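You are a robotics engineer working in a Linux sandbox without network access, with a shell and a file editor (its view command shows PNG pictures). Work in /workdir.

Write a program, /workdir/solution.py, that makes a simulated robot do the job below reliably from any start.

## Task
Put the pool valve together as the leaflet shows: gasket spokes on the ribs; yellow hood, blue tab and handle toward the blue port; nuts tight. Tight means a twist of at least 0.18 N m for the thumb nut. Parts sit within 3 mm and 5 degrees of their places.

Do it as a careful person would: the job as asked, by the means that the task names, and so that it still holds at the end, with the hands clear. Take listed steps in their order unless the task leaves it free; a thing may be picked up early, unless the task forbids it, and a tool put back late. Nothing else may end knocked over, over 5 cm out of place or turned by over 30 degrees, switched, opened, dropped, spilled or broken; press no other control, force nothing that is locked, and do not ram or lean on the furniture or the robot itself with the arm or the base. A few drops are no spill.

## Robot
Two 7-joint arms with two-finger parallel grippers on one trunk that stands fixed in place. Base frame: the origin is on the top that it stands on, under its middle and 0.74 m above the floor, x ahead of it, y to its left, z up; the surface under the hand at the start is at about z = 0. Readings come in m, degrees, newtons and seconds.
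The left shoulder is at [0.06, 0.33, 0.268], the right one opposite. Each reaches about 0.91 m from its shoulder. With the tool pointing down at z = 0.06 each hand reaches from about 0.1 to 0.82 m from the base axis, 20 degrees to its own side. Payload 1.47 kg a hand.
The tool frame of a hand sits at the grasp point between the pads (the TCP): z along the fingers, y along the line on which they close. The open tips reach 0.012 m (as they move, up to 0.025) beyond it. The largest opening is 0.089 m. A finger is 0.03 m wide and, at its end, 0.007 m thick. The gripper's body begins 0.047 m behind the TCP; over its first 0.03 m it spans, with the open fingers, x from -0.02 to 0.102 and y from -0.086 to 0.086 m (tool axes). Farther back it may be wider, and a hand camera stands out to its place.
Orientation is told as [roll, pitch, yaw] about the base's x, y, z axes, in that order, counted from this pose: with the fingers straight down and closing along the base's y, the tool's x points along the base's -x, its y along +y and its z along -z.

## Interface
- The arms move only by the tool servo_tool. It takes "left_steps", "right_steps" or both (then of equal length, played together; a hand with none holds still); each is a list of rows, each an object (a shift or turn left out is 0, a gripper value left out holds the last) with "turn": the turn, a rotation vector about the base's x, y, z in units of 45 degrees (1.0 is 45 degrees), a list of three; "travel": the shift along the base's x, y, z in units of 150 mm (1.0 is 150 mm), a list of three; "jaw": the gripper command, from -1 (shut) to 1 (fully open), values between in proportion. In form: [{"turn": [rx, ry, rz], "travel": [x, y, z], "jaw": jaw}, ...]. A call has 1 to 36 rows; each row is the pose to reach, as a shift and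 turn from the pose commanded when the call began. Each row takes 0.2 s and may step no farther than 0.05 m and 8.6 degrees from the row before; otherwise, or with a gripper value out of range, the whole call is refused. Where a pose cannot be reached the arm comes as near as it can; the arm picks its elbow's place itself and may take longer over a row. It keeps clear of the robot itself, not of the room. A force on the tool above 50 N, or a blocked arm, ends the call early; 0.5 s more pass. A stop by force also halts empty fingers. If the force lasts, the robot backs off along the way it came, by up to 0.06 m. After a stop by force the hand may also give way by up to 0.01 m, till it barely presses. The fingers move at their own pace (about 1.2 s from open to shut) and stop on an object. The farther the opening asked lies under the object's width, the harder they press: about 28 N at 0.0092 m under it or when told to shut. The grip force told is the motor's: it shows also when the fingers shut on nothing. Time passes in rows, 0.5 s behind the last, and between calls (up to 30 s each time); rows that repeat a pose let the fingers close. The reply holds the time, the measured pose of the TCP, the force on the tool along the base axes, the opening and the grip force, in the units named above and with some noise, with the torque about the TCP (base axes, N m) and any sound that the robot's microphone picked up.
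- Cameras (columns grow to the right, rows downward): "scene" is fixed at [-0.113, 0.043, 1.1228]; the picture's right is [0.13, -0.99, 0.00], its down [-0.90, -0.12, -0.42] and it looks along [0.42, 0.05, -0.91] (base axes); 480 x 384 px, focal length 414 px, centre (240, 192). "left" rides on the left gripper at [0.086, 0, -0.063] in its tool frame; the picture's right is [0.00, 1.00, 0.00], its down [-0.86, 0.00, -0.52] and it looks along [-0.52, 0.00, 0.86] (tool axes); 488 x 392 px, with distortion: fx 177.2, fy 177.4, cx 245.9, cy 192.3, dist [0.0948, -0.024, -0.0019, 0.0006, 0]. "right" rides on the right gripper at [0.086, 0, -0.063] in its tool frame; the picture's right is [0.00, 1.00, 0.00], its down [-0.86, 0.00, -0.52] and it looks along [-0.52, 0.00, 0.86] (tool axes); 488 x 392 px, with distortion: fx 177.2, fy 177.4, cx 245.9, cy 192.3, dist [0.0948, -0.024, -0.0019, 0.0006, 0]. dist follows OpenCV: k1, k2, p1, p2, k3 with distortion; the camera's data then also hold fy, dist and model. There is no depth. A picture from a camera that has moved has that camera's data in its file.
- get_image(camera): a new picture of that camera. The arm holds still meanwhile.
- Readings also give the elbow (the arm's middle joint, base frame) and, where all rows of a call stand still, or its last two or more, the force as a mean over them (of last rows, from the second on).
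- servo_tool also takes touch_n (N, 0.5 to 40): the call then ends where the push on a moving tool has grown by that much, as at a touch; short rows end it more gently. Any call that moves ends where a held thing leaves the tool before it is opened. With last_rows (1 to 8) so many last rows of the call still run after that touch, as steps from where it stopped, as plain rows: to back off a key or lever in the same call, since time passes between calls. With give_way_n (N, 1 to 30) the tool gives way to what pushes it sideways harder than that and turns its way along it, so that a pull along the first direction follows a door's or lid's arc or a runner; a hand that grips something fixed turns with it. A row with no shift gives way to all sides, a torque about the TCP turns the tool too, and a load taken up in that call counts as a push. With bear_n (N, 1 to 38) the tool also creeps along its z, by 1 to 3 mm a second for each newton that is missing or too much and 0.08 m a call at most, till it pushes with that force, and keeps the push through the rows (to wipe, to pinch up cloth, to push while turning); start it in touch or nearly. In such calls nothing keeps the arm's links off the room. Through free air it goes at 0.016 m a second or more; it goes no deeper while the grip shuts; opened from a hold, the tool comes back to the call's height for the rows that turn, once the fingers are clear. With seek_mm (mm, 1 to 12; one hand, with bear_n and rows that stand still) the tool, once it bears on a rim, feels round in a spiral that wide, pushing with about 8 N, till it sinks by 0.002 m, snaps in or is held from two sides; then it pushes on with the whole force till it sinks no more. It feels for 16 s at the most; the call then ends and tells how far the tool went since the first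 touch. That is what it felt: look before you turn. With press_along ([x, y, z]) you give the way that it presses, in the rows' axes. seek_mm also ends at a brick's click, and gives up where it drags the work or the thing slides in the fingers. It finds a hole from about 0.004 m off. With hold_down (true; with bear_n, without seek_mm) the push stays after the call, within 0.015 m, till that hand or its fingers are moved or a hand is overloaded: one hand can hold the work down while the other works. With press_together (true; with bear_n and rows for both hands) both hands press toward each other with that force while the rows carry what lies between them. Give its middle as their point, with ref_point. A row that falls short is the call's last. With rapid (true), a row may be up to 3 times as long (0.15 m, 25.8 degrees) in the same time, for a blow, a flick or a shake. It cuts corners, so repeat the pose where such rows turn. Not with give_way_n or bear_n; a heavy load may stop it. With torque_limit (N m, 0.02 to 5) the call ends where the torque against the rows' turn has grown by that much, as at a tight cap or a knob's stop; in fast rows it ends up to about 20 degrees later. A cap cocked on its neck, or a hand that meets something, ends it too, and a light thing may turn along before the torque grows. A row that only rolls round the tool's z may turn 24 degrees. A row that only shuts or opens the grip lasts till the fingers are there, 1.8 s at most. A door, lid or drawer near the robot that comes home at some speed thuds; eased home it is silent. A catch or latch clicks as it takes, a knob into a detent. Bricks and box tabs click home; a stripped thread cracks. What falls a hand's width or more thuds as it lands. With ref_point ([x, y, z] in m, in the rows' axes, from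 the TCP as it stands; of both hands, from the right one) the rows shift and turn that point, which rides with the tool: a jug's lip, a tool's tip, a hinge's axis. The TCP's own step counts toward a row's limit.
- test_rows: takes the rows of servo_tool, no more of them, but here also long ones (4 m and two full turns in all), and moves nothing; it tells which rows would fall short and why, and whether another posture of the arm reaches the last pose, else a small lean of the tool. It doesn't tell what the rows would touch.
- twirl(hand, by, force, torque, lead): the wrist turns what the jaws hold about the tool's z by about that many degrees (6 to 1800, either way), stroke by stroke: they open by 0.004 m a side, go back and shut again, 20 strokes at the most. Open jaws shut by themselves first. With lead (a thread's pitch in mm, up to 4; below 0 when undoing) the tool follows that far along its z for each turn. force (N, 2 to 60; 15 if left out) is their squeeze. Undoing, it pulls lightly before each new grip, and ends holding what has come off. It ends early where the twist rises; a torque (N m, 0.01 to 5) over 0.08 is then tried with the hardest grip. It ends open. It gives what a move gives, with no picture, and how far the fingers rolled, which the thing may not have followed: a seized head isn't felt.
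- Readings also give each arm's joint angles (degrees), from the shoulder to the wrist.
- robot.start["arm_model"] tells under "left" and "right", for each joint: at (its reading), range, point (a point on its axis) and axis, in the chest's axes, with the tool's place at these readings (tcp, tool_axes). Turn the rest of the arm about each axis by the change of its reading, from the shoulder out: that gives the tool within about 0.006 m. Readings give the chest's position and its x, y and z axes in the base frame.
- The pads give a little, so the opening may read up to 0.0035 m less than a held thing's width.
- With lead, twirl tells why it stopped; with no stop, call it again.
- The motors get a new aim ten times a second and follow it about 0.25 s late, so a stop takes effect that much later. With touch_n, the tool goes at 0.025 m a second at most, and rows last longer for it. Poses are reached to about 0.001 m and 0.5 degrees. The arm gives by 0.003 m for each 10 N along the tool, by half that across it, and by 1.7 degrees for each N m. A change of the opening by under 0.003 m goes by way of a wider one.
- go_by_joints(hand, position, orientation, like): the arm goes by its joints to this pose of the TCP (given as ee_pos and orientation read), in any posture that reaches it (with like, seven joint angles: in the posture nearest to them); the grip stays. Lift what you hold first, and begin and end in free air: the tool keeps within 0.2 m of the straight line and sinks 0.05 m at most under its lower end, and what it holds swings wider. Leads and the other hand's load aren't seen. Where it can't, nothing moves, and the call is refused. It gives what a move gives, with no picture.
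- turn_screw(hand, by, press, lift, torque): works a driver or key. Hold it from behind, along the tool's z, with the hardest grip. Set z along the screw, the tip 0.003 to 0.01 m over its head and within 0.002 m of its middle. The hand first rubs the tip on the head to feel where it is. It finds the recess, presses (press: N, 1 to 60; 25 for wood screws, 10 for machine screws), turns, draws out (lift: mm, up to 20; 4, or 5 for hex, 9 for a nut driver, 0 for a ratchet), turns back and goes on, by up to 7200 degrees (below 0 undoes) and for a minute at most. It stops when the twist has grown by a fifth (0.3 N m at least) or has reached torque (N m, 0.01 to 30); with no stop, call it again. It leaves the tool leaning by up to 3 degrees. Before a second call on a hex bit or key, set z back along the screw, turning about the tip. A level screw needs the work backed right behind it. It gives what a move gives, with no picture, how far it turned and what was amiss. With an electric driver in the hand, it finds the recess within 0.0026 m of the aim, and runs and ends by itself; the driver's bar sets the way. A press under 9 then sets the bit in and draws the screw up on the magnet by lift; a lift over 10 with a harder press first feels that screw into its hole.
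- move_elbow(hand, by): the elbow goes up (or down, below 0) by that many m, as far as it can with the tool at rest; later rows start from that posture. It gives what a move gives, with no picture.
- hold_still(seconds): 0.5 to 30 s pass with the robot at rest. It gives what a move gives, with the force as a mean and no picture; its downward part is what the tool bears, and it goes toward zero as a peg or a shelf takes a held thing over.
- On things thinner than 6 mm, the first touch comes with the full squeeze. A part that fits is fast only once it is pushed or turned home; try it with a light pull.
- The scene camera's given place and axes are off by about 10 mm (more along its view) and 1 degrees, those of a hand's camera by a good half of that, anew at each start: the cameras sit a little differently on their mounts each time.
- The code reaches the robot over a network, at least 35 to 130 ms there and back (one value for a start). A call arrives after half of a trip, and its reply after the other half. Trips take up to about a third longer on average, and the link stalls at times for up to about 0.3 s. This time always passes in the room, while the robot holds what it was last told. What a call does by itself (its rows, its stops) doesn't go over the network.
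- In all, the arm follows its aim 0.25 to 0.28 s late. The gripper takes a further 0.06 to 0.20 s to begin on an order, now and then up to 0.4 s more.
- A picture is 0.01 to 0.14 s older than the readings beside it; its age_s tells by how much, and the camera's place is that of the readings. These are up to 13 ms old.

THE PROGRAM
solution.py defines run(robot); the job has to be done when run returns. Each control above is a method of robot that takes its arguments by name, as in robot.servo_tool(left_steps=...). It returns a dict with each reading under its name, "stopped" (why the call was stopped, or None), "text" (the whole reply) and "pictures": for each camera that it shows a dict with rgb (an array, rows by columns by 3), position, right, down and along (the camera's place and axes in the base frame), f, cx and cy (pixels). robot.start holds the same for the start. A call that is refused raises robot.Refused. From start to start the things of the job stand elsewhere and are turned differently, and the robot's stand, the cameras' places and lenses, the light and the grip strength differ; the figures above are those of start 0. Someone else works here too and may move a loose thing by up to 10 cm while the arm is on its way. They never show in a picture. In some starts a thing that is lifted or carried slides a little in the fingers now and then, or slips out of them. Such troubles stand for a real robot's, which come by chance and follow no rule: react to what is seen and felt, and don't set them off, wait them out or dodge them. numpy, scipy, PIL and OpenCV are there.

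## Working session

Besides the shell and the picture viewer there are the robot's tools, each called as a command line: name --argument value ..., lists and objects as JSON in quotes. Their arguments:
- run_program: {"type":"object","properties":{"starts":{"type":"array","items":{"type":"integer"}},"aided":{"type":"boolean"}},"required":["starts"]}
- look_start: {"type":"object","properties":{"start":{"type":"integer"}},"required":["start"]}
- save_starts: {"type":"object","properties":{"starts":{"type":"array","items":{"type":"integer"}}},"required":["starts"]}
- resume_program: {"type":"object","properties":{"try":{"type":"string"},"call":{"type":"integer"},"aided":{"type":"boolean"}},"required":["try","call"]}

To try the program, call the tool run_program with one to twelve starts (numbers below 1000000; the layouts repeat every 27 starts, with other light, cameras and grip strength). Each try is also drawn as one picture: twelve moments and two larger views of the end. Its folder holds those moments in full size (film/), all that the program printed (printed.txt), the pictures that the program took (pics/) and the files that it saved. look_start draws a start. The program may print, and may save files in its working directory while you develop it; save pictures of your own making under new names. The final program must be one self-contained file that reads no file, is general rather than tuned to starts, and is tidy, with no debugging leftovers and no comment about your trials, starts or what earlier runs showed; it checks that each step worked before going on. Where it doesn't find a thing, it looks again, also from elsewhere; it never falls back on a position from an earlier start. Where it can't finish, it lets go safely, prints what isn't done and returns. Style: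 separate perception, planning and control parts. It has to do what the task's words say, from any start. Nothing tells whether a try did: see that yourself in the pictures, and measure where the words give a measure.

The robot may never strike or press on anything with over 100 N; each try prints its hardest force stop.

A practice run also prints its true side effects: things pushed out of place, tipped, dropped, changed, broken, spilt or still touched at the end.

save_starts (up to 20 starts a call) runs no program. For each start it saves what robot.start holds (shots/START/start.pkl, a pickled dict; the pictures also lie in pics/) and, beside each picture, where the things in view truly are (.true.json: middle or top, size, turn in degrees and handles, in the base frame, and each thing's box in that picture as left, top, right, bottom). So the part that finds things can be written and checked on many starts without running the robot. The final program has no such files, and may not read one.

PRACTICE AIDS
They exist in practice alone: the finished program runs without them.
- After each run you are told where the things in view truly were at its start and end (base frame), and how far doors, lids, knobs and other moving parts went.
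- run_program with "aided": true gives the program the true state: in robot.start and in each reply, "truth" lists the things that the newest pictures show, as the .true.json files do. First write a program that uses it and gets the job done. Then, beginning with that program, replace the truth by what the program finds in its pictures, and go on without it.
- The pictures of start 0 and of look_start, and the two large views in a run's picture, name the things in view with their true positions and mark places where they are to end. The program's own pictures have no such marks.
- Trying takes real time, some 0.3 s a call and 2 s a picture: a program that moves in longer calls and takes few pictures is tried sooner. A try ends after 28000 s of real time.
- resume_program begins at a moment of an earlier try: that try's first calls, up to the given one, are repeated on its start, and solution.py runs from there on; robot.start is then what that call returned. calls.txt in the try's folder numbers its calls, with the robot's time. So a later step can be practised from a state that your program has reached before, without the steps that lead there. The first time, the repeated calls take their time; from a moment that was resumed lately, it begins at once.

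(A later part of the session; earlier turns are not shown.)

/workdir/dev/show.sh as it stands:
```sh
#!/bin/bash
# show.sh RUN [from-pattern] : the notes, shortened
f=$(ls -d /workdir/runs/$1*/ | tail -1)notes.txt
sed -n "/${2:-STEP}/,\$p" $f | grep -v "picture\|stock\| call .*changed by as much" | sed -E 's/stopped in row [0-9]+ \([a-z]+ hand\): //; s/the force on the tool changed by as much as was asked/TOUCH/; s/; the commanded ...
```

run_program --starts '[62,63,66,67,68,70,72,76,77,78,79,80]' --aided true

```text
start 62: the program ran to its end; ended at 913 s after 469 calls; force stops 0; side effects: none; picture: runs/028_start62/film.png
truly, at the start (base frame, m): spoked gasket middle [0.346, 0.283, 0.016], turned 45.0 degrees; valve rotor middle [0.517, 0.468, 0.052], turned 72.0 degrees; thrust washer middle [0.236, 0.308, 0.003], turned 169.0 degrees; valve spring middle [0.475, 0.109, 0.012], turned -61.0 degrees; valve cover middle [0.337, -0.121, 0.021], turned 89.0 degrees; valve handle middle [0.52, -0.153, 0.013], turned 174.0 degrees; handle pin middle [0.485, -0.252, 0.018], turned -69.0 degrees; thumb nut middle [0.183, 0.131, 0.009], turned -76.0 degrees; thumb nut middle [0.562, -0.262, 0.009], turned -112.0 degrees; thumb nut middle [0.46, 0.03, 0.009], turned -96.0 degrees; thumb nut middle [0.142, -0.158, 0.009], turned 7.0 degrees; pin holder middle [0.485, -0.252, 0.009], turned -69.0 degrees; gasket rest middle [0.385, 0.296, 0.006], turned -72.0 degrees; handle rest middle [0.48, -0.074, 0.017], turned -90.0 degrees; leaflet middle [0.681, 0.11, 0.133], turned -91.0 degrees
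truly, at the end (base frame, m): valve rotor middle [0.341, 0.1, 0.097], turned -91.0 degrees; valve cover middle [0.34, 0.092, 0.106], turned -90.0 degrees; valve handle middle [0.34, 0.054, 0.123], turned -91.0 degrees; handle pin middle [0.336, 0.1, 0.139], turned -91.0 degrees; thumb nut middle [0.287, 0.153, 0.101], turned -96.0 degrees; thumb nut middle [0.287, 0.047, 0.101], turned -87.0 degrees; thumb nut middle [0.393, 0.047, 0.101], turned -126.0 degrees; thumb nut middle [0.393, 0.153, 0.101], turned -89.0 degrees; gasket rest middle [0.386, 0.296, 0.006], turned -72.0 degrees; handle rest middle [0.48, -0.074, 0.017], turned -90.0 degrees; leaflet middle [0.681, 0.11, 0.133], turned -91.0 degrees
The valve is assembled.
END clock 913 real 1435

start 63: the program ran to its end; ended at 979 s after 526 calls; force stops 0; side effects: none; picture: runs/028_start63/film.png
truly, at the start (base frame, m): spoked gasket middle [0.444, 0.309, 0.004], turned 157.0 degrees; valve rotor middle [0.394, 0.497, 0.053], turned -162.0 degrees; thrust washer middle [0.441, 0.06, 0.003], turned -154.0 degrees; valve spring middle [0.45, 0.139, 0.012], turned -13.0 degrees; valve cover middle [0.223, -0.171, 0.021], turned 90.0 degrees; valve handle middle [0.43, -0.14, 0.03], turned -81.0 degrees; handle pin middle [0.386, -0.262, 0.018], turned -101.0 degrees; thumb nut middle [0.176, -0.036, 0.009], turned 77.0 degrees; thumb nut middle [0.267, -0.421, 0.009], turned 153.0 degrees; thumb nut middle [0.238, -0.002, 0.009], turned -79.0 degrees; thumb nut middle [0.464, -0.261, 0.009], turned -33.0 degrees; pin holder middle [0.386, -0.262, 0.009], turned -101.0 degrees; leaflet middle [0.635, 0.067, 0.133], turned -90.0 degrees; handle rest middle [0.423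, -0.094, 0.017], turned -81.0 degrees; gasket rest middle [0.29, 0.31, 0.006], turned -90.0 degrees
truly, at the end (base frame, m): valve rotor middle [0.29, 0.1, 0.097], turned -90.0 degrees; valve cover middle [0.289, 0.092, 0.106], turned -91.0 degrees; valve handle middle [0.291, 0.055, 0.123], turned -90.0 degrees; handle pin middle [0.285, 0.1, 0.138], turned -88.0 degrees; thumb nut middle [0.237, 0.153, 0.101], turned 95.0 degrees; thumb nut middle [0.237, 0.047, 0.101], turned -124.0 degrees; thumb nut middle [0.343, 0.047, 0.101], turned -6.0 degrees; thumb nut middle [0.343, 0.153, 0.101], turned 17.0 degrees; gasket rest middle [0.29, 0.31, 0.006], turned -90.0 degrees; handle rest middle [0.423, -0.094, 0.017], turned -81.0 degrees; leaflet middle [0.635, 0.067, 0.133], turned -90.0 degrees
Setback: the gasket slipped out of the fingers.
Setback: the fingers missed the nut.
The valve is assembled.
END clock 979 real 1467

start 66: the program ran to its end; ended at 968 s after 527 calls; force stops 0; side effects: none; picture: runs/028_start66/film.png
truly, at the start (base frame, m): spoked gasket middle [0.493, 0.212, 0.004], turned -122.0 degrees; valve rotor middle [0.476, 0.406, 0.052], turned 142.0 degrees; thrust washer middle [0.201, 0.303, 0.003], turned -122.0 degrees; valve spring middle [0.139, 0.201, 0.012], turned 43.0 degrees; valve cover middle [0.243, -0.147, 0.021], turned 27.0 degrees; valve handle middle [0.541, -0.16, 0.013], turned 179.0 degrees; handle pin middle [0.492, -0.241, 0.018], turned -106.0 degrees; thumb nut middle [0.271, -0.414, 0.009], turned -31.0 degrees; thumb nut middle [0.374, -0.298, 0.009], turned 87.0 degrees; thumb nut middle [0.428, 0.039, 0.009], turned 96.0 degrees; thumb nut middle [0.274, -0.341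, 0.009], turned 6.0 degrees; pin holder middle [0.492, -0.241, 0.009], turned -106.0 degrees; handle rest middle [0.48, -0.074, 0.017], turned -90.0 degrees
truly, at the end (base frame, m): valve rotor middle [0.341, 0.1, 0.097], turned -90.0 degrees; valve cover middle [0.341, 0.092, 0.106], turned -90.0 degrees; valve handle middle [0.341, 0.055, 0.123], turned -90.0 degrees; handle pin middle [0.336, 0.101, 0.138], turned -90.0 degrees; thumb nut middle [0.287, 0.047, 0.101], turned 22.0 degrees; thumb nut middle [0.287, 0.153, 0.101], turned 116.0 degrees; thumb nut middle [0.393, 0.047, 0.101], turned 73.0 degrees; thumb nut middle [0.393, 0.153, 0.101], turned -94.0 degrees; gasket rest middle [0.34, 0.31, 0.006], turned -90.0 degrees; handle rest middle [0.48, -0.074, 0.017], turned -90.0 degrees
Setback: the fingers missed the spring.
Setback: the fingers missed the spring.
The valve is assembled.
END clock 968 real 1544

start 67: the program ran to its end; ended at 939 s after 497 calls; force stops 0; side effects: none; picture: runs/028_start67/film.png
truly, at the start (base frame, m): spoked gasket middle [0.289, 0.389, 0.013], turned -63.0 degrees; valve rotor middle [0.51, 0.52, 0.052], turned 1.0 degrees; thrust washer middle [0.535, 0.067, 0.003], turned 176.0 degrees; valve spring middle [0.445, 0.348, 0.012], turned 46.0 degrees; valve cover middle [0.193, -0.056, 0.021], turned -152.0 degrees; valve handle middle [0.382, -0.222, 0.013], turned -84.0 degrees; handle pin middle [0.531, -0.164, 0.018], turned -75.0 degrees; thumb nut middle [0.466, -0.263, 0.009], turned 7.0 degrees; thumb nut middle [0.407, -0.349, 0.009], turned -22.0 degrees; thumb nut middle [0.258, -0.257, 0.009], turned -80.0 degrees; thumb nut middle [0.308, -0.276, 0.009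], turned 152.0 degrees; pin holder middle [0.531, -0.164, 0.009], turned -75.0 degrees; handle rest middle [0.48, 0.026, 0.017], turned -90.0 degrees; leaflet middle [0.679, 0.2, 0.133], turned -90.0 degrees
truly, at the end (base frame, m): valve rotor middle [0.341, 0.201, 0.097], turned -91.0 degrees; valve cover middle [0.34, 0.192, 0.106], turned -90.0 degrees; valve handle middle [0.341, 0.155, 0.123], turned -91.0 degrees; handle pin middle [0.336, 0.201, 0.138], turned -90.0 degrees; thumb nut middle [0.393, 0.147, 0.101], turned 25.0 degrees; thumb nut middle [0.287, 0.147, 0.101], turned 28.0 degrees; thumb nut middle [0.287, 0.253, 0.101], turned -130.0 degrees; thumb nut middle [0.393, 0.253, 0.101], turned -170.0 degrees; gasket rest middle [0.34, 0.41, 0.006], turned -90.0 degrees; handle rest middle [0.48, 0.026, 0.017], turned -90.0 degrees; leaflet middle [0.679, 0.2, 0.133], turned -90.0 degrees
Setback: the fingers missed the washer.
The valve is assembled.
END clock 939 real 1420

start 68: the program ran to its end; ended at 1569 s after 870 calls; force stops 0; side effects: none; picture: runs/028_start68/film.png
truly, at the start (base frame, m): spoked gasket middle [0.372, 0.414, 0.016], turned 161.0 degrees; valve rotor middle [0.544, 0.548, 0.052], turned 92.0 degrees; thrust washer middle [0.214, 0.267, 0.003], turned -146.0 degrees; valve spring middle [0.5, 0.381, 0.012], turned -162.0 degrees; valve cover middle [0.203, -0.023, 0.021], turned 105.0 degrees; valve handle middle [0.482, 0.171, 0.013], turned 62.0 degrees; handle pin middle [0.38, -0.11, 0.018], turned -103.0 degrees; thumb nut middle [0.457, -0.09, 0.009], turned 132.0 degrees; thumb nut middle [0.164, -0.261, 0.009], turned 77.0 degrees; thumb nut middle [0.191, -0.182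, 0.009], turned -35.0 degrees; thumb nut middle [0.351, -0.263, 0.009], turned 30.0 degrees; leaflet middle [0.683, 0.215, 0.133], turned -89.0 degrees; handle rest middle [0.48, 0.026, 0.017], turned -90.0 degrees; gasket rest middle [0.34, 0.41, 0.006], turned -90.0 degrees; pin holder middle [0.38, -0.11, 0.009], turned -103.0 degrees; rotor rest middle [0.34, 0.56, 0.011], turned -90.0 degrees
truly, at the end (base frame, m): valve rotor middle [0.341, 0.2, 0.097], turned -91.0 degrees; valve cover middle [0.34, 0.193, 0.106], turned -90.0 degrees; valve handle middle [0.341, 0.155, 0.123], turned -91.0 degrees; handle pin middle [0.294, 0.166, 0.101], turned 64.0 degrees; thumb nut middle [0.393, 0.147, 0.101], turned 123.0 degrees; thumb nut middle [0.287, 0.147, 0.101], turned 100.0 degrees; thumb nut middle [0.287, 0.253, 0.101], turned -113.0 degrees; thumb nut middle [0.393, 0.253, 0.101], turned 54.0 degrees; handle rest middle [0.48, 0.026, 0.017], turned -90.0 degrees; pin holder middle [0.382, -0.11, 0.009], turned -102.0 degrees; gasket rest middle [0.34, 0.41, 0.006], turned -90.0 degrees
Setback: the fingers missed the washer.
Setback: the fingers missed the nut.
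Setback: the handle does not sit right.
Setback: the pin did not go in.
Setback: the pin slipped out of the fingers.
Setback: there is no way to take the pin as it seems to lie.
Setback: there is no way to take the pin as it seems to lie.
Setback: there is no way to take the pin as it seems to lie.
Setback: there is no way to take the pin as it seems to lie.
Setback: there is no way to take the pin as it seems to lie.
Setback: there is no way to take the pin as it seems to lie.

                                                         ^^^^^^^^^^^^^^^^^^^^^^^^^^^^^^^^^^
SystemError: step too long

END clock 1569 real 2277

start 70: the program ran to its end; ended at 1580 s after 744 calls; force stops 0; side effects: none; picture: runs/028_start70/film.png
truly, at the start (base frame, m): spoked gasket middle [0.473, 0.28, 0.004], turned 88.0 degrees; valve rotor middle [0.343, 0.556, 0.052], turned 110.0 degrees; thrust washer middle [0.484, 0.116, 0.003], turned -38.0 degrees; valve spring middle [0.537, 0.434, 0.012], turned 43.0 degrees; valve cover middle [0.31, -0.089, 0.021], turned 67.0 degrees; valve handle middle [0.486, -0.063, 0.03], turned -76.0 degrees; handle pin middle [0.442, -0.265, 0.018], turned -71.0 degrees; thumb nut middle [0.26, -0.451, 0.009], turned -18.0 degrees; thumb nut middle [0.359, -0.381, 0.009], turned 111.0 degrees; thumb nut middle [0.644, -0.156, 0.009], turned 166.0 degrees; thumb nut middle [0.218, -0.295, 0.009], turned -117.0 degrees; pin holder middle [0.442, -0.265, 0.009], turned -71.0 degrees; leaflet middle [0.665, 0.108, 0.133], turned -85.0 degrees; handle rest middle [0.476, -0.019, 0.017], turned -76.0 degrees; gasket rest middle [0.34, 0.31, 0.006], turned -90.0 degrees
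truly, at the end (base frame, m): valve rotor middle [0.34, 0.1, 0.097], turned -38.0 degrees; valve cover middle [0.34, 0.093, 0.106], turned -90.0 degrees; valve handle middle [0.54, -0.388, 0.022], turned 180.0 degrees; handle pin middle [0.442, -0.265, 0.018], turned -71.0 degrees; thumb nut middle [0.287, 0.047, 0.101], turned 57.0 degrees; thumb nut middle [0.393, 0.153, 0.101], turned 138.0 degrees; thumb nut middle [0.393, 0.047, 0.101], turned -96.0 degrees; thumb nut middle [0.287, 0.153, 0.101], turned -77.0 degrees; pin holder middle [0.442, -0.265, 0.009], turned -71.0 degrees
Setback: the cover did not go in.
Setback: the cover did not go in.
Setback: the handle is not held as planned.
Setback: the handle did not go in.
Setback: the handle did not go in.
Setback: the handle did not go in.
Setback: the handle did not go in.
Setback: the handle slipped out of the fingers.
Setback: the handle did not go in.
Stopped: too many setbacks with the handle. Not fitted: handle, pin.
END clock 1580 real 3333

start 72: the program ran to its end; ended at 859 s after 443 calls; force stops 0; side effects: none; picture: runs/028_start72/film.png
truly, at the start (base frame, m): spoked gasket middle [0.441, 0.271, 0.011], turned 17.0 degrees; valve rotor middle [0.236, 0.476, 0.054], turned -64.0 degrees; thrust washer middle [0.448, 0.226, 0.016], turned 107.0 degrees; valve spring middle [0.19, 0.175, 0.012], turned -93.0 degrees; valve cover middle [0.271, -0.325, 0.021], turned -24.0 degrees; valve handle middle [0.368, -0.096, 0.03], turned -88.0 degrees; handle pin middle [0.449, -0.247, 0.018], turned -126.0 degrees; thumb nut middle [0.45, -0.16, 0.009], turned -13.0 degrees; thumb nut middle [0.492, -0.069, 0.009], turned -94.0 degrees; thumb nut middle [0.15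, -0.101, 0.009], turned 99.0 degrees; thumb nut middle [0.543, -0.383, 0.009], turned 156.0 degrees; handle rest middle [0.367, -0.05, 0.017], turned -88.0 degrees; leaflet middle [0.672, 0.116, 0.133], turned -89.0 degrees; pin holder middle [0.449, -0.247, 0.009], turned -126.0 degrees; gasket rest middle [0.34, 0.31, 0.006], turned -90.0 degrees
truly, at the end (base frame, m): valve rotor middle [0.34, 0.101, 0.097], turned -90.0 degrees; valve cover middle [0.339, 0.093, 0.106], turned -90.0 degrees; valve handle middle [0.341, 0.055, 0.123], turned -90.0 degrees; handle pin middle [0.335, 0.101, 0.138], turned -88.0 degrees; thumb nut middle [0.393, 0.153, 0.101], turned -6.0 degrees; thumb nut middle [0.393, 0.047, 0.101], turned -121.0 degrees; thumb nut middle [0.287, 0.153, 0.101], turned 107.0 degrees; thumb nut middle [0.287, 0.047, 0.101], turned -150.0 degrees; handle rest middle [0.367, -0.05, 0.017], turned -88.0 degrees; gasket rest middle [0.34, 0.31, 0.006], turned -90.0 degrees; leaflet middle [0.672, 0.116, 0.133], turned -89.0 degrees; rotor rest middle [0.296, 0.445, 0.011], turned -116.0 degrees
The valve is assembled.
END clock 859 real 1307

start 76: the program ran to its end; ended at 977 s after 503 calls; force stops 0; side effects: none; picture: runs/028_start76/film.png
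truly, at the start (base frame, m): spoked gasket middle [0.492, 0.205, 0.004], turned -84.0 degrees; valve rotor middle [0.464, 0.529, 0.055], turned 161.0 degrees; thrust washer middle [0.459, 0.132, 0.003], turned -76.0 degrees; valve spring middle [0.541, 0.305, 0.012], turned 138.0 degrees; valve cover middle [0.218, -0.023, 0.021], turned 96.0 degrees; valve handle middle [0.48, 0.008, 0.013], turned 116.0 degrees; handle pin middle [0.453, -0.319, 0.018], turned -66.0 degrees; thumb nut middle [0.387, -0.18, 0.009], turned -73.0 degrees; thumb nut middle [0.194, -0.23, 0.009], turned 12.0 degrees; thumb nut middle [0.525, -0.233, 0.009], turned -85.0 degrees; thumb nut middle [0.378, -0.257, 0.009], turned 93.0 degrees; handle rest middle [0.48, -0.074, 0.017], turned -90.0 degrees; pin holder middle [0.453, -0.319, 0.009], turned -66.0 degrees; leaflet middle [0.687, 0.099, 0.133], turned -91.0 degrees; gasket rest middle [0.34, 0.31, 0.006], turned -90.0 degrees
truly, at the end (base frame, m): valve rotor middle [0.341, 0.1, 0.097], turned -90.0 degrees; valve cover middle [0.34, 0.092, 0.106], turned -90.0 degrees; valve handle middle [0.341, 0.054, 0.123], turned -90.0 degrees; handle pin middle [0.336, 0.1, 0.138], turned -91.0 degrees; thumb nut middle [0.393, 0.047, 0.101], turned -90.0 degrees; thumb nut middle [0.287, 0.153, 0.101], turned -71.0 degrees; thumb nut middle [0.393, 0.153, 0.101], turned -64.0 degrees; thumb nut middle [0.287, 0.047, 0.101], turned 90.0 degrees; gasket rest middle [0.34, 0.31, 0.006], turned -90.0 degrees; handle rest middle [0.48, -0.074, 0.017], turned -90.0 degrees; leaflet middle [0.687, 0.099, 0.133], turned -91.0 degrees
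Setback: the rotor slipped out of the fingers.
Setback: the nut slipped out of the fingers.
The valve is assembled.
END clock 977 real 1520

start 77: the program ran to its end; ended at 911 s after 497 calls; force stops 0; side effects: none; picture: runs/028_start77/film.png
truly, at the start (base frame, m): spoked gasket middle [0.502, 0.357, 0.004], turned -84.0 degrees; valve rotor middle [0.249, 0.401, 0.052], turned -75.0 degrees; thrust washer middle [0.144, 0.018, 0.003], turned -29.0 degrees; valve spring middle [0.457, 0.145, 0.012], turned -83.0 degrees; valve cover middle [0.335, -0.235, 0.021], turned 90.0 degrees; valve handle middle [0.098, -0.16, 0.013], turned 89.0 degrees; handle pin middle [0.395, -0.401, 0.018], turned -107.0 degrees; thumb nut middle [0.325, -0.413, 0.009], turned 69.0 degrees; thumb nut middle [0.573, -0.308, 0.009], turned -32.0 degrees; thumb nut middle [0.315, -0.484, 0.009], turned -90.0 degrees; thumb nut middle [0.458, -0.245, 0.009], turned -28.0 degrees; leaflet middle [0.687, -0.052, 0.133], turned -89.0 degrees; pin holder middle [0.395, -0.401, 0.009], turned -107.0 degrees; handle rest middle [0.48, -0.174, 0.017], turned -90.0 degrees; gasket rest middle [0.34, 0.21, 0.006], turned -90.0 degrees
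truly, at the end (base frame, m): valve rotor middle [0.341, 0.0, 0.097], turned -90.0 degrees; valve cover middle [0.34, -0.008, 0.106], turned -89.0 degrees; valve handle middle [0.341, -0.046, 0.123], turned -90.0 degrees; handle pin middle [0.336, 0.0, 0.138], turned -91.0 degrees; thumb nut middle [0.393, 0.053, 0.101], turned 71.0 degrees; thumb nut middle [0.287, 0.053, 0.101], turned 9.0 degrees; thumb nut middle [0.287, -0.053, 0.101], turned -25.0 degrees; thumb nut middle [0.393, -0.053, 0.101], turned -23.0 degrees; gasket rest middle [0.34, 0.21, 0.006], turned -90.0 degrees; handle rest middle [0.48, -0.174, 0.017], turned -90.0 degrees; leaflet middle [0.687, -0.052, 0.133], turned -89.0 degrees
Setback: the nut slipped out of the fingers.
The valve is assembled.
END clock 911 real 1418

start 78: the program ran to its end; ended at 1617 s after 795 calls; force stops 0; side effects: none; picture: runs/028_start78/film.png
truly, at the start (base frame, m): spoked gasket middle [0.321, 0.28, 0.016], turned -108.0 degrees; valve rotor middle [0.504, 0.219, 0.052], turned -63.0 degrees; thrust washer middle [0.457, 0.508, 0.003], turned 70.0 degrees; valve spring middle [0.517, 0.349, 0.012], turned 42.0 degrees; valve cover middle [0.217, -0.135, 0.021], turned -177.0 degrees; valve handle middle [0.504, -0.012, 0.03], turned -58.0 degrees; handle pin middle [0.5, -0.27, 0.018], turned -94.0 degrees; thumb nut middle [0.4, -0.362, 0.009], turned 177.0 degrees; thumb nut middle [0.394, -0.174, 0.009], turned 173.0 degrees; thumb nut middle [0.488, -0.343, 0.009], turned -2.0 degrees; thumb nut middle [0.24, -0.282, 0.009], turned -156.0 degrees; handle rest middle [0.479, 0.027, 0.017], turned -58.0 degrees; pin holder middle [0.5, -0.27, 0.009], turned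 -94.0 degrees; gasket rest middle [0.334, 0.32, 0.006], turned -105.0 degrees; leaflet middle [0.689, 0.141, 0.133], turned -92.0 degrees
truly, at the end (base frame, m): valve rotor middle [0.34, 0.1, 0.097], turned -90.0 degrees; valve cover middle [0.34, 0.092, 0.106], turned -90.0 degrees; valve handle middle [0.504, -0.012, 0.03], turned -58.0 degrees; handle pin middle [0.5, -0.27, 0.018], turned -94.0 degrees; thumb nut middle [0.287, 0.153, 0.101], turned 153.0 degrees; thumb nut middle [0.393, 0.047, 0.101], turned 155.0 degrees; thumb nut middle [0.393, 0.153, 0.101], turned 34.0 degrees; thumb nut middle [0.322, 0.135, 0.105], turned -29.0 degrees; handle rest middle [0.479, 0.027, 0.017], turned -58.0 degrees; gasket rest middle [0.334, 0.32, 0.006], turned -105.0 degrees; leaflet middle [0.689, 0.141, 0.133], turned -92.0 degrees; rotor rest middle [0.34, 0.46, 0.011], turned -90.0 degrees
Setback: the fingers missed the nut.
Setback: the nut slipped out of the fingers.
Setback: the nut slipped out of the fingers.
Setback: the fingers missed the nut.
Setback: the nut did not go in.
Setback: the fingers met something beside the nut.
Setback: the nut slipped out of the fingers.
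Setback: there is no way to take the nut as it seems to lie.
Setback: there is no way to take the nut as it seems to lie.
Setback: there is no way to take the nut as it seems to lie.
Setback: there is no way to take the nut as it seems to lie.

                                                         ^^^^^^^^^^^^^^^^^^^^^^^^^^^^^^^^^^
SystemError: step too long

END clock 1617 real 2347

start 79: the program ran to its end; ended at 986 s after 522 calls; force stops 0; side effects: none; picture: runs/028_start79/film.png
truly, at the start (base frame, m): spoked gasket middle [0.482, 0.295, 0.004], turned -81.0 degrees; valve rotor middle [0.174, 0.028, 0.052], turned -63.0 degrees; thrust washer middle [0.479, 0.018, 0.003], turned -91.0 degrees; valve spring middle [0.475, 0.08, 0.012], turned 54.0 degrees; valve cover middle [0.315, -0.228, 0.021], turned -105.0 degrees; valve handle middle [0.518, -0.245, 0.03], turned -86.0 degrees; handle pin middle [0.441, -0.441, 0.018], turned -80.0 degrees; thumb nut middle [0.169, -0.447, 0.009], turned 84.0 degrees; thumb nut middle [0.22, -0.524, 0.009], turned -131.0 degrees; thumb nut middle [0.158, -0.373, 0.009], turned -105.0 degrees; thumb nut middle [0.613, -0.464, 0.009], turned -160.0 degrees; pin holder middle [0.441, -0.441, 0.009], turned -80.0 degrees; gasket rest middle [0.34, 0.16, 0.006], turned -90.0 degrees; handle rest middle [0.515, -0.2, 0.017], turned -86.0 degrees
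truly, at the end (base frame, m): valve rotor middle [0.34, -0.05, 0.097], turned -90.0 degrees; valve cover middle [0.339, -0.058, 0.106], turned -90.0 degrees; valve handle middle [0.341, -0.096, 0.123], turned -90.0 degrees; handle pin middle [0.335, -0.05, 0.138], turned -91.0 degrees; thumb nut middle [0.287, 0.003, 0.101], turned 170.0 degrees; thumb nut middle [0.287, -0.103, 0.101], turned -65.0 degrees; thumb nut middle [0.393, -0.103, 0.101], turned -70.0 degrees; thumb nut middle [0.393, 0.003, 0.101], turned -133.0 degrees; gasket rest middle [0.34, 0.16, 0.006], turned -90.0 degrees; handle rest middle [0.515, -0.2, 0.017], turned -86.0 degrees; leaflet middle [0.661, -0.022, 0.133], turned -92.0 degrees
Setback: the cover is not held as planned.
Setback: the cover did not go in.
The valve is assembled.
END clock 986 real 1573

start 80: the program ran to its end; ended at 1774 s after 944 calls; force stops 0; side effects: none; picture: runs/028_start80/film.png
truly, at the start (base frame, m): spoked gasket middle [0.295, 0.3, 0.016], turned 11.0 degrees; valve rotor middle [0.194, 0.54, 0.052], turned -91.0 degrees; thrust washer middle [0.459, 0.316, 0.003], turned 56.0 degrees; valve spring middle [0.329, 0.481, 0.012], turned 8.0 degrees; valve cover middle [0.312, -0.09, 0.021], turned -176.0 degrees; valve handle middle [0.475, 0.191, 0.013], turned 162.0 degrees; handle pin middle [0.346, -0.333, 0.018], turned -64.0 degrees; thumb nut middle [0.517, -0.166, 0.009], turned -47.0 degrees; thumb nut middle [0.253, -0.342, 0.009], turned 153.0 degrees; thumb nut middle [0.369, -0.231, 0.009], turned -162.0 degrees; thumb nut middle [0.593, -0.17, 0.009], turned 58.0 degrees; leaflet middle [0.679, 0.1, 0.133], turned -90.0 degrees; gasket rest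 middle [0.34, 0.31, 0.006], turned -90.0 degrees; handle rest middle [0.48, -0.074, 0.017], turned -90.0 degrees; pin holder middle [0.346, -0.333, 0.009], turned -64.0 degrees
truly, at the end (base frame, m): valve rotor middle [0.34, 0.1, 0.097], turned -90.0 degrees; valve cover middle [0.339, 0.093, 0.106], turned -90.0 degrees; valve handle middle [0.339, 0.054, 0.123], turned -90.0 degrees; handle pin middle [0.346, -0.333, 0.018], turned -62.0 degrees; thumb nut middle [0.393, 0.047, 0.101], turned -39.0 degrees; thumb nut middle [0.287, 0.047, 0.101], turned 39.0 degrees; thumb nut middle [0.287, 0.153, 0.101], turned 168.0 degrees; thumb nut middle [0.393, 0.153, 0.101], turned 62.0 degrees; handle rest middle [0.48, -0.074, 0.017], turned -90.0 degrees; pin holder middle [0.346, -0.333, 0.009], turned -62.0 degrees; leaflet middle [0.679, 0.1, 0.133], turned -90.0 degrees
Setback: there is no way to take the rotor as it seems to lie.
Setback: the fingers missed the cover.
Setback: there is no way to take the pin as it seems to lie.
Setback: there is no way to take the pin as it seems to lie.
Setback: there is no way to take the pin as it seems to lie.
Setback: the fingers missed the pin.
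Setback: there is no way to take the pin as it seems to lie.
Setback: there is no way to take the pin as it seems to lie.
Setback: there is no way to take the pin as it seems to lie.
Setback: there is no way to take the pin as it seems to lie.
Setback: there is no way to take the pin as it seems to lie.
Setback: there is no way to take the pin as it seems to lie.

                                                         ^^^^^^^^^^^^^^^^^^^^^^^^^^^^^^^^^^
SystemError: step too long

END clock 1774 real 2482
```

```bash
cd /workdir; W=210 bash dev/show.sh 028_start80 "STEP 10" "travel\|settled" | head -70; grep -n "stock pin\|stock rotor" runs/028_start80/notes.txt
```

```text
1170.6 STEP 10 pin after call 570 
1170.6 SETBACK there is no way to take the pin as it seems to lie 
1182.8 find pin [0.3476 -0.3329 0.0185] 0.5092 (339.9 -336.8 18.2 y119.9 t88.8) | err [0.7 0.1 0.3] true y-64 t90
1182.8 SETBACK there is no way to take the pin as it seems to lie 
1195.2 find pin [0.3467 -0.3329 0.0183] 0.4229 (339.5 -336.8 18.1 y118.4 t89.5) | err [0.3 -0.1 0.2] true y-64 t90
1205.4 track pin 0.6468 (339.5 -336.6 17.5 y116.9 t90.4) 2 | err [0.5 -0.1 -0.5] true y-64 t90
1205.4 SETBACK there is no way to take the pin as it seems to lie 
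1218.3 find pin [0.3465 -0.3331 0.0175] 0.3487 (339.3 -336.7 18.0 y118.7 t89.7) | err [0.2 0.1 0. ] true y-64 t90
1228.5 track pin 0.658 (339.6 -336.9 17.4 y116.9 t89.1) 2 | err [0.5 -0.4 -0.5] true y-64 t90
1241.7 find pin [0.3401 0.0999 -0. ] 0 
1253.3 find pin [0.45 -0.356 0. ] 0.5661 (324.6 -338.4 17.6 y-78.6 t89.9) | err [-29. -6.9 -0.4] true y-64 t90
1253.3 choose pin (324.6 -338.4 17.6 y-78.6 t89.9) to_seat 9.633 right (347.9 -333.7 39.8 y11.4 t161.9) | err [-29. -6.9 -0.4] true y-64 t90
1262.7 track pin 0.6026 (327.2 -338.8 8.2 y117.5 t90.1) 1 | err [-11.9 -2.2 -9.8] true y-64 t90
1262.7 choose pin (327.2 -338.8 8.2 y117.5 t90.1) to_seat 4.402 right (313.0 -346.1 28.8 y27.5 t179.9) | err [-11.9 -2.2 -9.8] true y-64 t90
1270.3 track pin 0.6525 (339.4 -336.9 17.3 y117.4 t89.4) 3 | err [0.3 -0.3 -0.6] true y-64 t90
1279.5 at grip [0.6748 0.64 -0.9817] 
1280.7 clasp pin 0.0237 0.016 [-0.37 0.16 -0.11] 
1284.0 SETBACK the fingers missed the pin 
1287.0 SETBACK there is no way to take the pin as it seems to lie 
1296.1 find pin [0.3463 -0.3333 0.0174] 0.2914 (339.3 -336.4 18.0 y120.1 t89.8) | err [0.1 0.5 0.1] true y-62 t90
1306.4 track pin 0.6547 (339.7 -336.3 17.5 y119.4 t89.6) 2 | err [0.5 0.5 -0.4] true y-62 t90
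1319.5 find pin [0.3401 0.0999 -0. ] 0 
1331.0 find pin [0.45 -0.356 0. ] 0.2547 (339.7 -336.0 18.0 y118.6 t89.7) | err [0.6 0.7 0. ] true y-62 t90
1341.3 track pin 0.6609 (340.0 -336.2 17.7 y119.3 t90.0) 2 | err [0.8 0.6 -0.3] true y-62 t90
1349.8 find pin [0.2 -0.356 0. ] 0.2797 (340.2 -336.6 17.5 y117.6 t89.9) | err [1.1 0. -0.5] true y-62 t90
1358.9 track pin 0.6681 (339.5 -336.4 17.3 y119.7 t90.4) 2 | err [0.3 0.5 -0.7] true y-62 t90
1368.7 find pin [0.45 -0.129 0. ] 0.2994 (339.3 -334.9 18.2 y118.0 t88.6) | err [0.2 1.8 0.4] true y-62 t90
1379.6 track pin 0.6695 (339.5 -336.5 17.2 y119.5 t89.6) 2 | err [0.3 0.4 -0.7] true y-62 t90
1388.9 find pin [0.2 -0.129 0. ] 0.506 (42.0 -256.3 32.3 y102.3 t91.3) | err [-296.4 78.3 14.2] true y-62 t90
1388.9 SETBACK there is no way to take the pin as it seems to lie 
1391.7 find pin [0.0496 -0.2547 0.0322] 0 
1405.8 find pin [0.3401 0.0999 -0. ] 0 
1416.3 find pin [0.2 -0.356 0. ] 0.3041 (339.4 -337.2 17.7 y118.2 t90.6) | err [0.3 -0.5 -0.4] true y-62 t90
1425.5 track pin 0.7157 (339.4 -336.3 17.1 y119.0 t90.0) 2 | err [0.2 0.4 -0.9] true y-62 t90
1434.8 find pin [0.2 -0.129 0. ] 0.3875 (42.0 -254.0 33.2 y102.6 t90.3) | err [-296.4 80.7 15.1] true y-62 t90
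1450.0 find pin [0.2 0.098 0. ] 0 
1462.0 find pin [0.45 -0.356 0. ] 0.2509 (339.2 -335.0 17.5 y118.6 t90.2) | err [0.1 1.8 -0.5] true y-62 t90
1472.2 track pin 0.6741 (339.3 -336.6 17.5 y118.4 t89.7) 2 | err [0.2 0.2 -0.5] true y-62 t90
1481.9 find pin [0.45 -0.129 0. ] 0.2867 (339.5 -334.6 18.2 y118.5 t87.9) | err [0.3 2.2 0.5] true y-62 t90
1493.0 track pin 0.6573 (339.5 -336.7 17.5 y118.7 t89.5) 2 | err [0.3 0.1 -0.5] true y-62 t90
1505.9 find pin [0.45 0.098 0. ] 0 
1513.7 find pin [0.2 0.325 0. ] 0 
1523.2 find pin [0.45 0.325 0. ] 0 
1531.8 find pin [0.2 0.552 0. ] 0.7382 (41.0 408.2 23.6 y-58.4 t90.2) | err [-311.7 737.1 5.6] true y-62 t90
1531.8 SETBACK there is no way to take the pin as it seems to lie 
1538.2 find pin [0.0343 0.4041 0.0236] 0 
1551.2 find pin [0.3401 0.0999 -0. ] 0 
1558.4 find pin [0.2 0.325 0. ] 0 
1566.3 find pin [0.2 0.552 0. ] 0.567 (53.2 411.6 23.1 y-86.3 t89.0) | err [-300.6 744.1 5.3] true y-62 t90
1566.3 SETBACK there is no way to take the pin as it seems to lie 
1572.3 find pin [0.0454 0.4111 0.0233] 0 
1584.8 find pin [0.3401 0.0999 -0. ] 0 
1592.0 find pin [0.2 0.325 0. ] 0 
1600.0 find pin [0.2 0.552 0. ] 0.4542 (38.0 406.4 33.1 y-53.2 t91.1) | err [-314.2 734.7 14.9] true y-62 t90
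1600.0 SETBACK there is no way to take the pin as it seems to lie 
1606.2 find pin [0.0318 0.4017 0.0329] 0 
1618.5 find pin [0.3401 0.0999 -0. ] 0 
1625.7 find pin [0.2 0.325 0. ] 0 
1634.2 find pin [0.2 0.552 0. ] 0 
1649.5 find pin [0.2 0.098 0. ] 0 
1658.7 find pin [0.45 0.325 0. ] 0 
1668.1 find pin [0.45 0.552 0. ] 0 
1680.3 find pin [0.45 0.098 0. ] 0 
1693.0 find pin [0.2 -0.129 0. ] 0.4813 (44.5 -251.8 23.5 y119.1 t90.4) | err [-294.7 85. 5.4] true y-62 t90
1693.0 SETBACK there is no way to take the pin as it seems to lie 
1695.8 find pin [0.0513 -0.248 0.0234] 0 
1709.6 find pin [0.3401 0.0999 -0. ] 0 
1720.0 find pin [0.2 -0.356 0. ] 0.2687 (339.4 -336.8 17.6 y117.9 t90.0) | err [0.3 -0.1 -0.4] true y-62 t90
1729.2 track pin 0.6824 (339.3 -336.6 17.4 y119.0 t90.0) 2 | err [0.1 0.2 -0.6] true y-62 t90
1738.5 find pin [0.2 -0.129 0. ] 0.3524 (48.1 -250.0 23.5 y117.3 t89.5) | err [-291. 86.6 5.5] true y-62 t90
32:  69.4 stock rotor 0.41 (670.0 -558.1 52.2 y20.0 t115.0) | err [  498.4 -1073.2   -15.4] true y-91 t16
41:  69.4 stock pin 0.57 (340.6 -336.4 18.4 y116.6 t89.4) | err [1.6 0.1 0.5] true y-64 t90
```

```bash
cd /workdir; W=210 bash dev/show.sh 028_start70 "STEP 3" "travel\|settled\|stroke\|gripped\|wrench\|trimmed" | head -75
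```

```text
 233.3 STEP 3 spring after call 136 
 233.3 choose spring (536.8 433.7 0.5 y0.0 t0.6) to_seat 0.6577 left (537.0 433.5 31.2 y10.0 t179.4) | err [-0.1 -0.4 0.5] true y43 t0
 246.9 track spring 0.8097 (536.3 434.5 -1.7 y1.4 t1.3) 2 | err [-0.4 0.5 -1.7] true y43 t0
 254.6 at grip [-0.8167 -0.2106 -0.0843] 
 256.0 clasp spring 0.0305 0.03 [-0.06 -0.04 0.77] 
 262.7 before spring (341.0 101.1 184.2 y-45.4 t0.1) 0.328 | err [0. 0.1 -1.8] true y-3 t1
 262.7 regard spring (340.1 101.6 183.8 y-45.4 t1.4) 0.3489 [-1.02 0.16 0.42] [-0.43 -1.26 -0.01] | err [-0.6 0.5 -2.2] true y-3 t1
 262.7 loose spring (338.8 102.3 182.6 y-45.4 t1.8) 0.4122 [-2.53 0.31 1.65] [-0.7 -1.64 -0.02] | err [-1.9 1.2 -3.4] true y-3 t1
 262.7 final spring (340.7 101.2 184.5 y-45.4 t1.4) | err [-0. 0.1 -1.5] true y-3 t1
 266.8 insert [0.13 -0.12 73.34] [-0.1074 -0.0274 -0.1317] [0.6 -0.2 -0.3] 
 266.8 insert [0.13 -0.12 73.34] [-0.1074 -0.0274 -0.1317] [0.6 -0.2 -0.3] 
 266.8 insert [0.13 -0.12 73.34] [-0.1074 -0.0274 -0.1317] [0.6 -0.2 -0.3] 
 272.1 insert [0.39 0.11 -1.56] [-0.05 0.0545 -0.1317] [-0.4 0.4 0.5] TOUCH 
 278.5 INSPECT spring 1.004 (340.5 99.8 83.9 y-45.3 t3.2) [0.56 1.91] 1 | err [0.1 -0.5 -0.1] true y-2 t0
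 278.5 STEP 4 cover after call 164 
 278.5 choose cover (306.7 -95.8 -0.3 y72.0 t0.4) to_seat 0.6154 left (306.6 -95.6 35.1 y172.0 t179.6) | err [-0.8 1. -1.1] true y67 t0
 294.5 track cover 0.977 (307.2 -96.6 -0.9 y66.9 t0.3) 2 | err [0.4 -0. -1.7] true y67 t0
 302.1 at grip [-0.1253 0.1353 -0.8352] 
 304.0 clasp cover 0.0515 0.052 [-0.13 0.28 0.67] 
 314.0 before cover (337.9 99.7 181.8 y-90.5 t0.1) 0.08032 | err [1.8 0.5 0.1] true y-96 t6
 314.0 regard cover (335.5 99.3 180.8 y-90.9 t6.6) 0.3513 [-2.49 -0.04 1.06] [0.74 -6.71 0.42] | err [1.7 0.3 -1. ] true y-96 t6
 314.0 loose cover (335.5 99.3 180.7 y-92.9 t6.8) 0.3747 [-2.46 -0.04 1.13] [0.62 -6.87 2.42] | err [1.5 0.3 -1.1] true y-96 t6
 314.0 final cover (335.5 99.3 180.8 y-90.9 t6.6) | err [1.7 0.3 -1. ] true y-96 t6
 315.7 insert [-0.06 -0.33 69.87] [-0.0234 0.1856 0.2671] [-0.2 -0.1 -2.5] 
 315.7 insert [-0.06 -0.33 69.87] [-0.0234 0.1856 0.2671] [-0.2 -0.1 -2.5] 
 315.7 insert [-0.06 -0.33 69.87] [-0.0234 0.1856 0.2671] [-0.2 -0.1 -2.5] 
 319.8 insert [1.24 -0.73 19.97] [-0.0234 0.1856 0.2671] [-0.2 0.4 -3.2] TOUCH 
 320.9 before cover (340.8 100.1 105.4 y-90.0 t0.2) 0.3315 | err [0.8 -0. -1.4] true y-95 t0
 320.9 regard cover (340.8 100.1 105.3 y-90.1 t0.5) 0.3789 [0.0057 0.0177 0.117 ] [-0.0449 -0.2967 0.0655] | err [0.9 -0. -1.5] true y-95 t0
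 320.9 loose cover (340.8 100.1 105.3 y-90.0 t0.5) 0.3774 [0.0091 0.0145 0.1194] [-0.0488 -0.3 0.0545] | err [0.9 -0. -1.5] true y-95 t0
 320.9 final cover (340.8 100.1 105.3 y-90.1 t0.5) | err [0.9 -0. -1.5] true y-95 t0
 320.9 insert [0.75 0.15 20.26] [-0.118 0.469 0.1958] [-0.21 0.02 -2.75] 
 320.9 insert [0.75 0.15 20.26] [-0.118 0.469 0.1958] [-0.21 0.02 -2.75] 
 320.9 insert [0.75 0.15 20.26] [-0.118 0.469 0.1958] [-0.21 0.02 -2.75] 
 322.8 insert [1.04 -0.09 20.06] [-0.0201 0.4863 0.2071] [-0.1 0.7 -0.7] TOUCH 
 340.1 insert [1.6 -1.75 18.66] [0.2286 0.2243 -0.2698] [-0.4 0.32 5.25] 
 340.1 insert [1.6 -1.75 18.66] [0.2286 0.2243 -0.2698] [-0.4 0.32 5.25] 
 340.1 insert [1.6 -1.75 18.66] [0.2286 0.2243 -0.2698] [-0.4 0.32 5.25] 
 341.3 insert [1.13 -1.09 18.56] [0.3093 0.34 -0.1586] [-0.1 1.3 -1.2] TOUCH 
 346.9 insert [0.39 -2.37 18.56] [0.3255 0.2426 0.2417] [-0.9 0.3 3.3] 
 346.9 insert [0.39 -2.37 18.56] [0.3255 0.2426 0.2417] [-0.9 0.3 3.3] 
 346.9 insert [0.39 -2.37 18.56] [0.3255 0.2426 0.2417] [-0.9 0.3 3.3] 
 348.4 insert [0.49 -1.87 18.56] [0.3257 0.2423 0.1417] [-0.8 1.4 -2.5] TOUCH 
 365.6 insert [0.09 -4.1 17.76] [0.3278 0.2394 -0.8583] [-0.49 0.64 5.38] 
 365.6 insert [0.09 -4.1 17.76] [0.3278 0.2394 -0.8583] [-0.49 0.64 5.38] 
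 365.6 insert [0.09 -4.1 17.76] [0.3278 0.2394 -0.8583] [-0.49 0.64 5.38] 
 366.9 insert [0.48 -3.62 17.66] [0.424 0.2587 -0.0469] [-0.3 1.9 -1.1] TOUCH 
 366.9 SETBACK the cover did not go in 
 372.7 before cover (341.1 100.8 181.3 y-90.3 t0.1) 0.09518 | err [2.1 -0.3 -3.5] true y-95 t0
 372.7 regard cover (340.5 100.6 183.4 y-90.2 t0.4) 0.3625 [-0.7 0.15 -2.12] [-0.283 -0.2172 -0.0206] | err [1.5 -0.4 -1.3] true y-95 t0
 372.7 loose cover (340.4 100.6 183.4 y-91.1 t0.5) 0.3566 [-0.7 0.14 -2.14] [-0.3022 -0.2394 0.8133] | err [1.4 -0.4 -1.3] true y-95 t0
 372.7 final cover (340.5 100.6 183.4 y-90.2 t0.4) | err [1.5 -0.4 -1.3] true y-95 t0
 375.3 insert [-0.01 -0.25 71.29] [0.2913 -0.0507 -0.0165] [0.3 -0.3 -3.6] 
 375.3 insert [-0.01 -0.25 71.29] [0.2913 -0.0507 -0.0165] [0.3 -0.3 -3.6] 
 375.3 insert [-0.01 -0.25 71.29] [0.2913 -0.0507 -0.0165] [0.3 -0.3 -3.6] 
 379.2 insert [1.04 -0.66 20.29] [0.2742 0.0479 -0.0167] [0.5 -0.2 -2.3] TOUCH 
 380.4 before cover (340.6 100.6 105.4 y-90.3 t0.4) 0.3244 | err [1.6 -0.6 -1.4] true y-95 t0
 380.4 regard cover (340.6 100.7 105.3 y-90.5 t0.3) 0.3431 [0.0076 -0.0068 0.0555] [-0.0985 -0.2105 0.2104] | err [1.6 -0.6 -1.4] true y-95 t0
 380.4 loose cover (340.6 100.7 105.3 y-90.6 t0.3) 0.3399 [0.0065 -0.0087 0.0599] [-0.0993 -0.22 0.3526] | err [1.6 -0.6 -1.5] true y-95 t0
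 380.4 final cover (340.6 100.7 105.3 y-90.5 t0.3) | err [1.6 -0.6 -1.4] true y-95 t0
 380.4 insert [0.59 0.71 20.34] [0.2566 0.1546 -0.2172] [-0.02 -0.15 -2.65] 
 380.4 insert [0.59 0.71 20.34] [0.2566 0.1546 -0.2172] [-0.02 -0.15 -2.65] 
 380.4 insert [0.59 0.71 20.34] [0.2566 0.1546 -0.2172] [-0.02 -0.15 -2.65] 
 382.4 insert [0.54 -0.33 19.93] [0.0094 0.4159 -0.2419] [0. 0.3 -2.4] TOUCH 
 399.6 insert [1.49 -1.43 19.74] [0.4866 -0.0036 0.9082] [-0.46 0.22 5.41] 
 399.6 insert [1.49 -1.43 19.74] [0.4866 -0.0036 0.9082] [-0.46 0.22 5.41] 
 399.6 insert [1.49 -1.43 19.74] [0.4866 -0.0036 0.9082] [-0.46 0.22 5.41] 
 401.2 insert [1.29 -0.85 19.84] [0.4865 -0.0078 -0.0918] [0. 0.6 -1.4] TOUCH 
 406.9 insert [0.69 -1.14 19.64] [0.4866 -0.0066 0.2082] [-0.3 1. 2.4] 
 406.9 insert [0.69 -1.14 19.64] [0.4866 -0.0066 0.2082] [-0.3 1. 2.4] 
 406.9 insert [0.69 -1.14 19.64] [0.4866 -0.0066 0.2082] [-0.3 1. 2.4] 
 408.2 insert [0.39 -0.85 19.64] [0.4865 -0.0074 0.0082] [-0.3 -0.3 -2.7] TOUCH 
 425.4 insert [1.42 2.12 19.74] [0.57 0.11 1.22] [-0.5 0.04 5.43] 
 425.4 insert [1.42 2.12 19.74] [0.57 0.11 1.22] [-0.5 0.04 5.43] 
 425.4 insert [1.42 2.12 19.74] [0.57 0.11 1.22] [-0.5 0.04 5.43] 
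```

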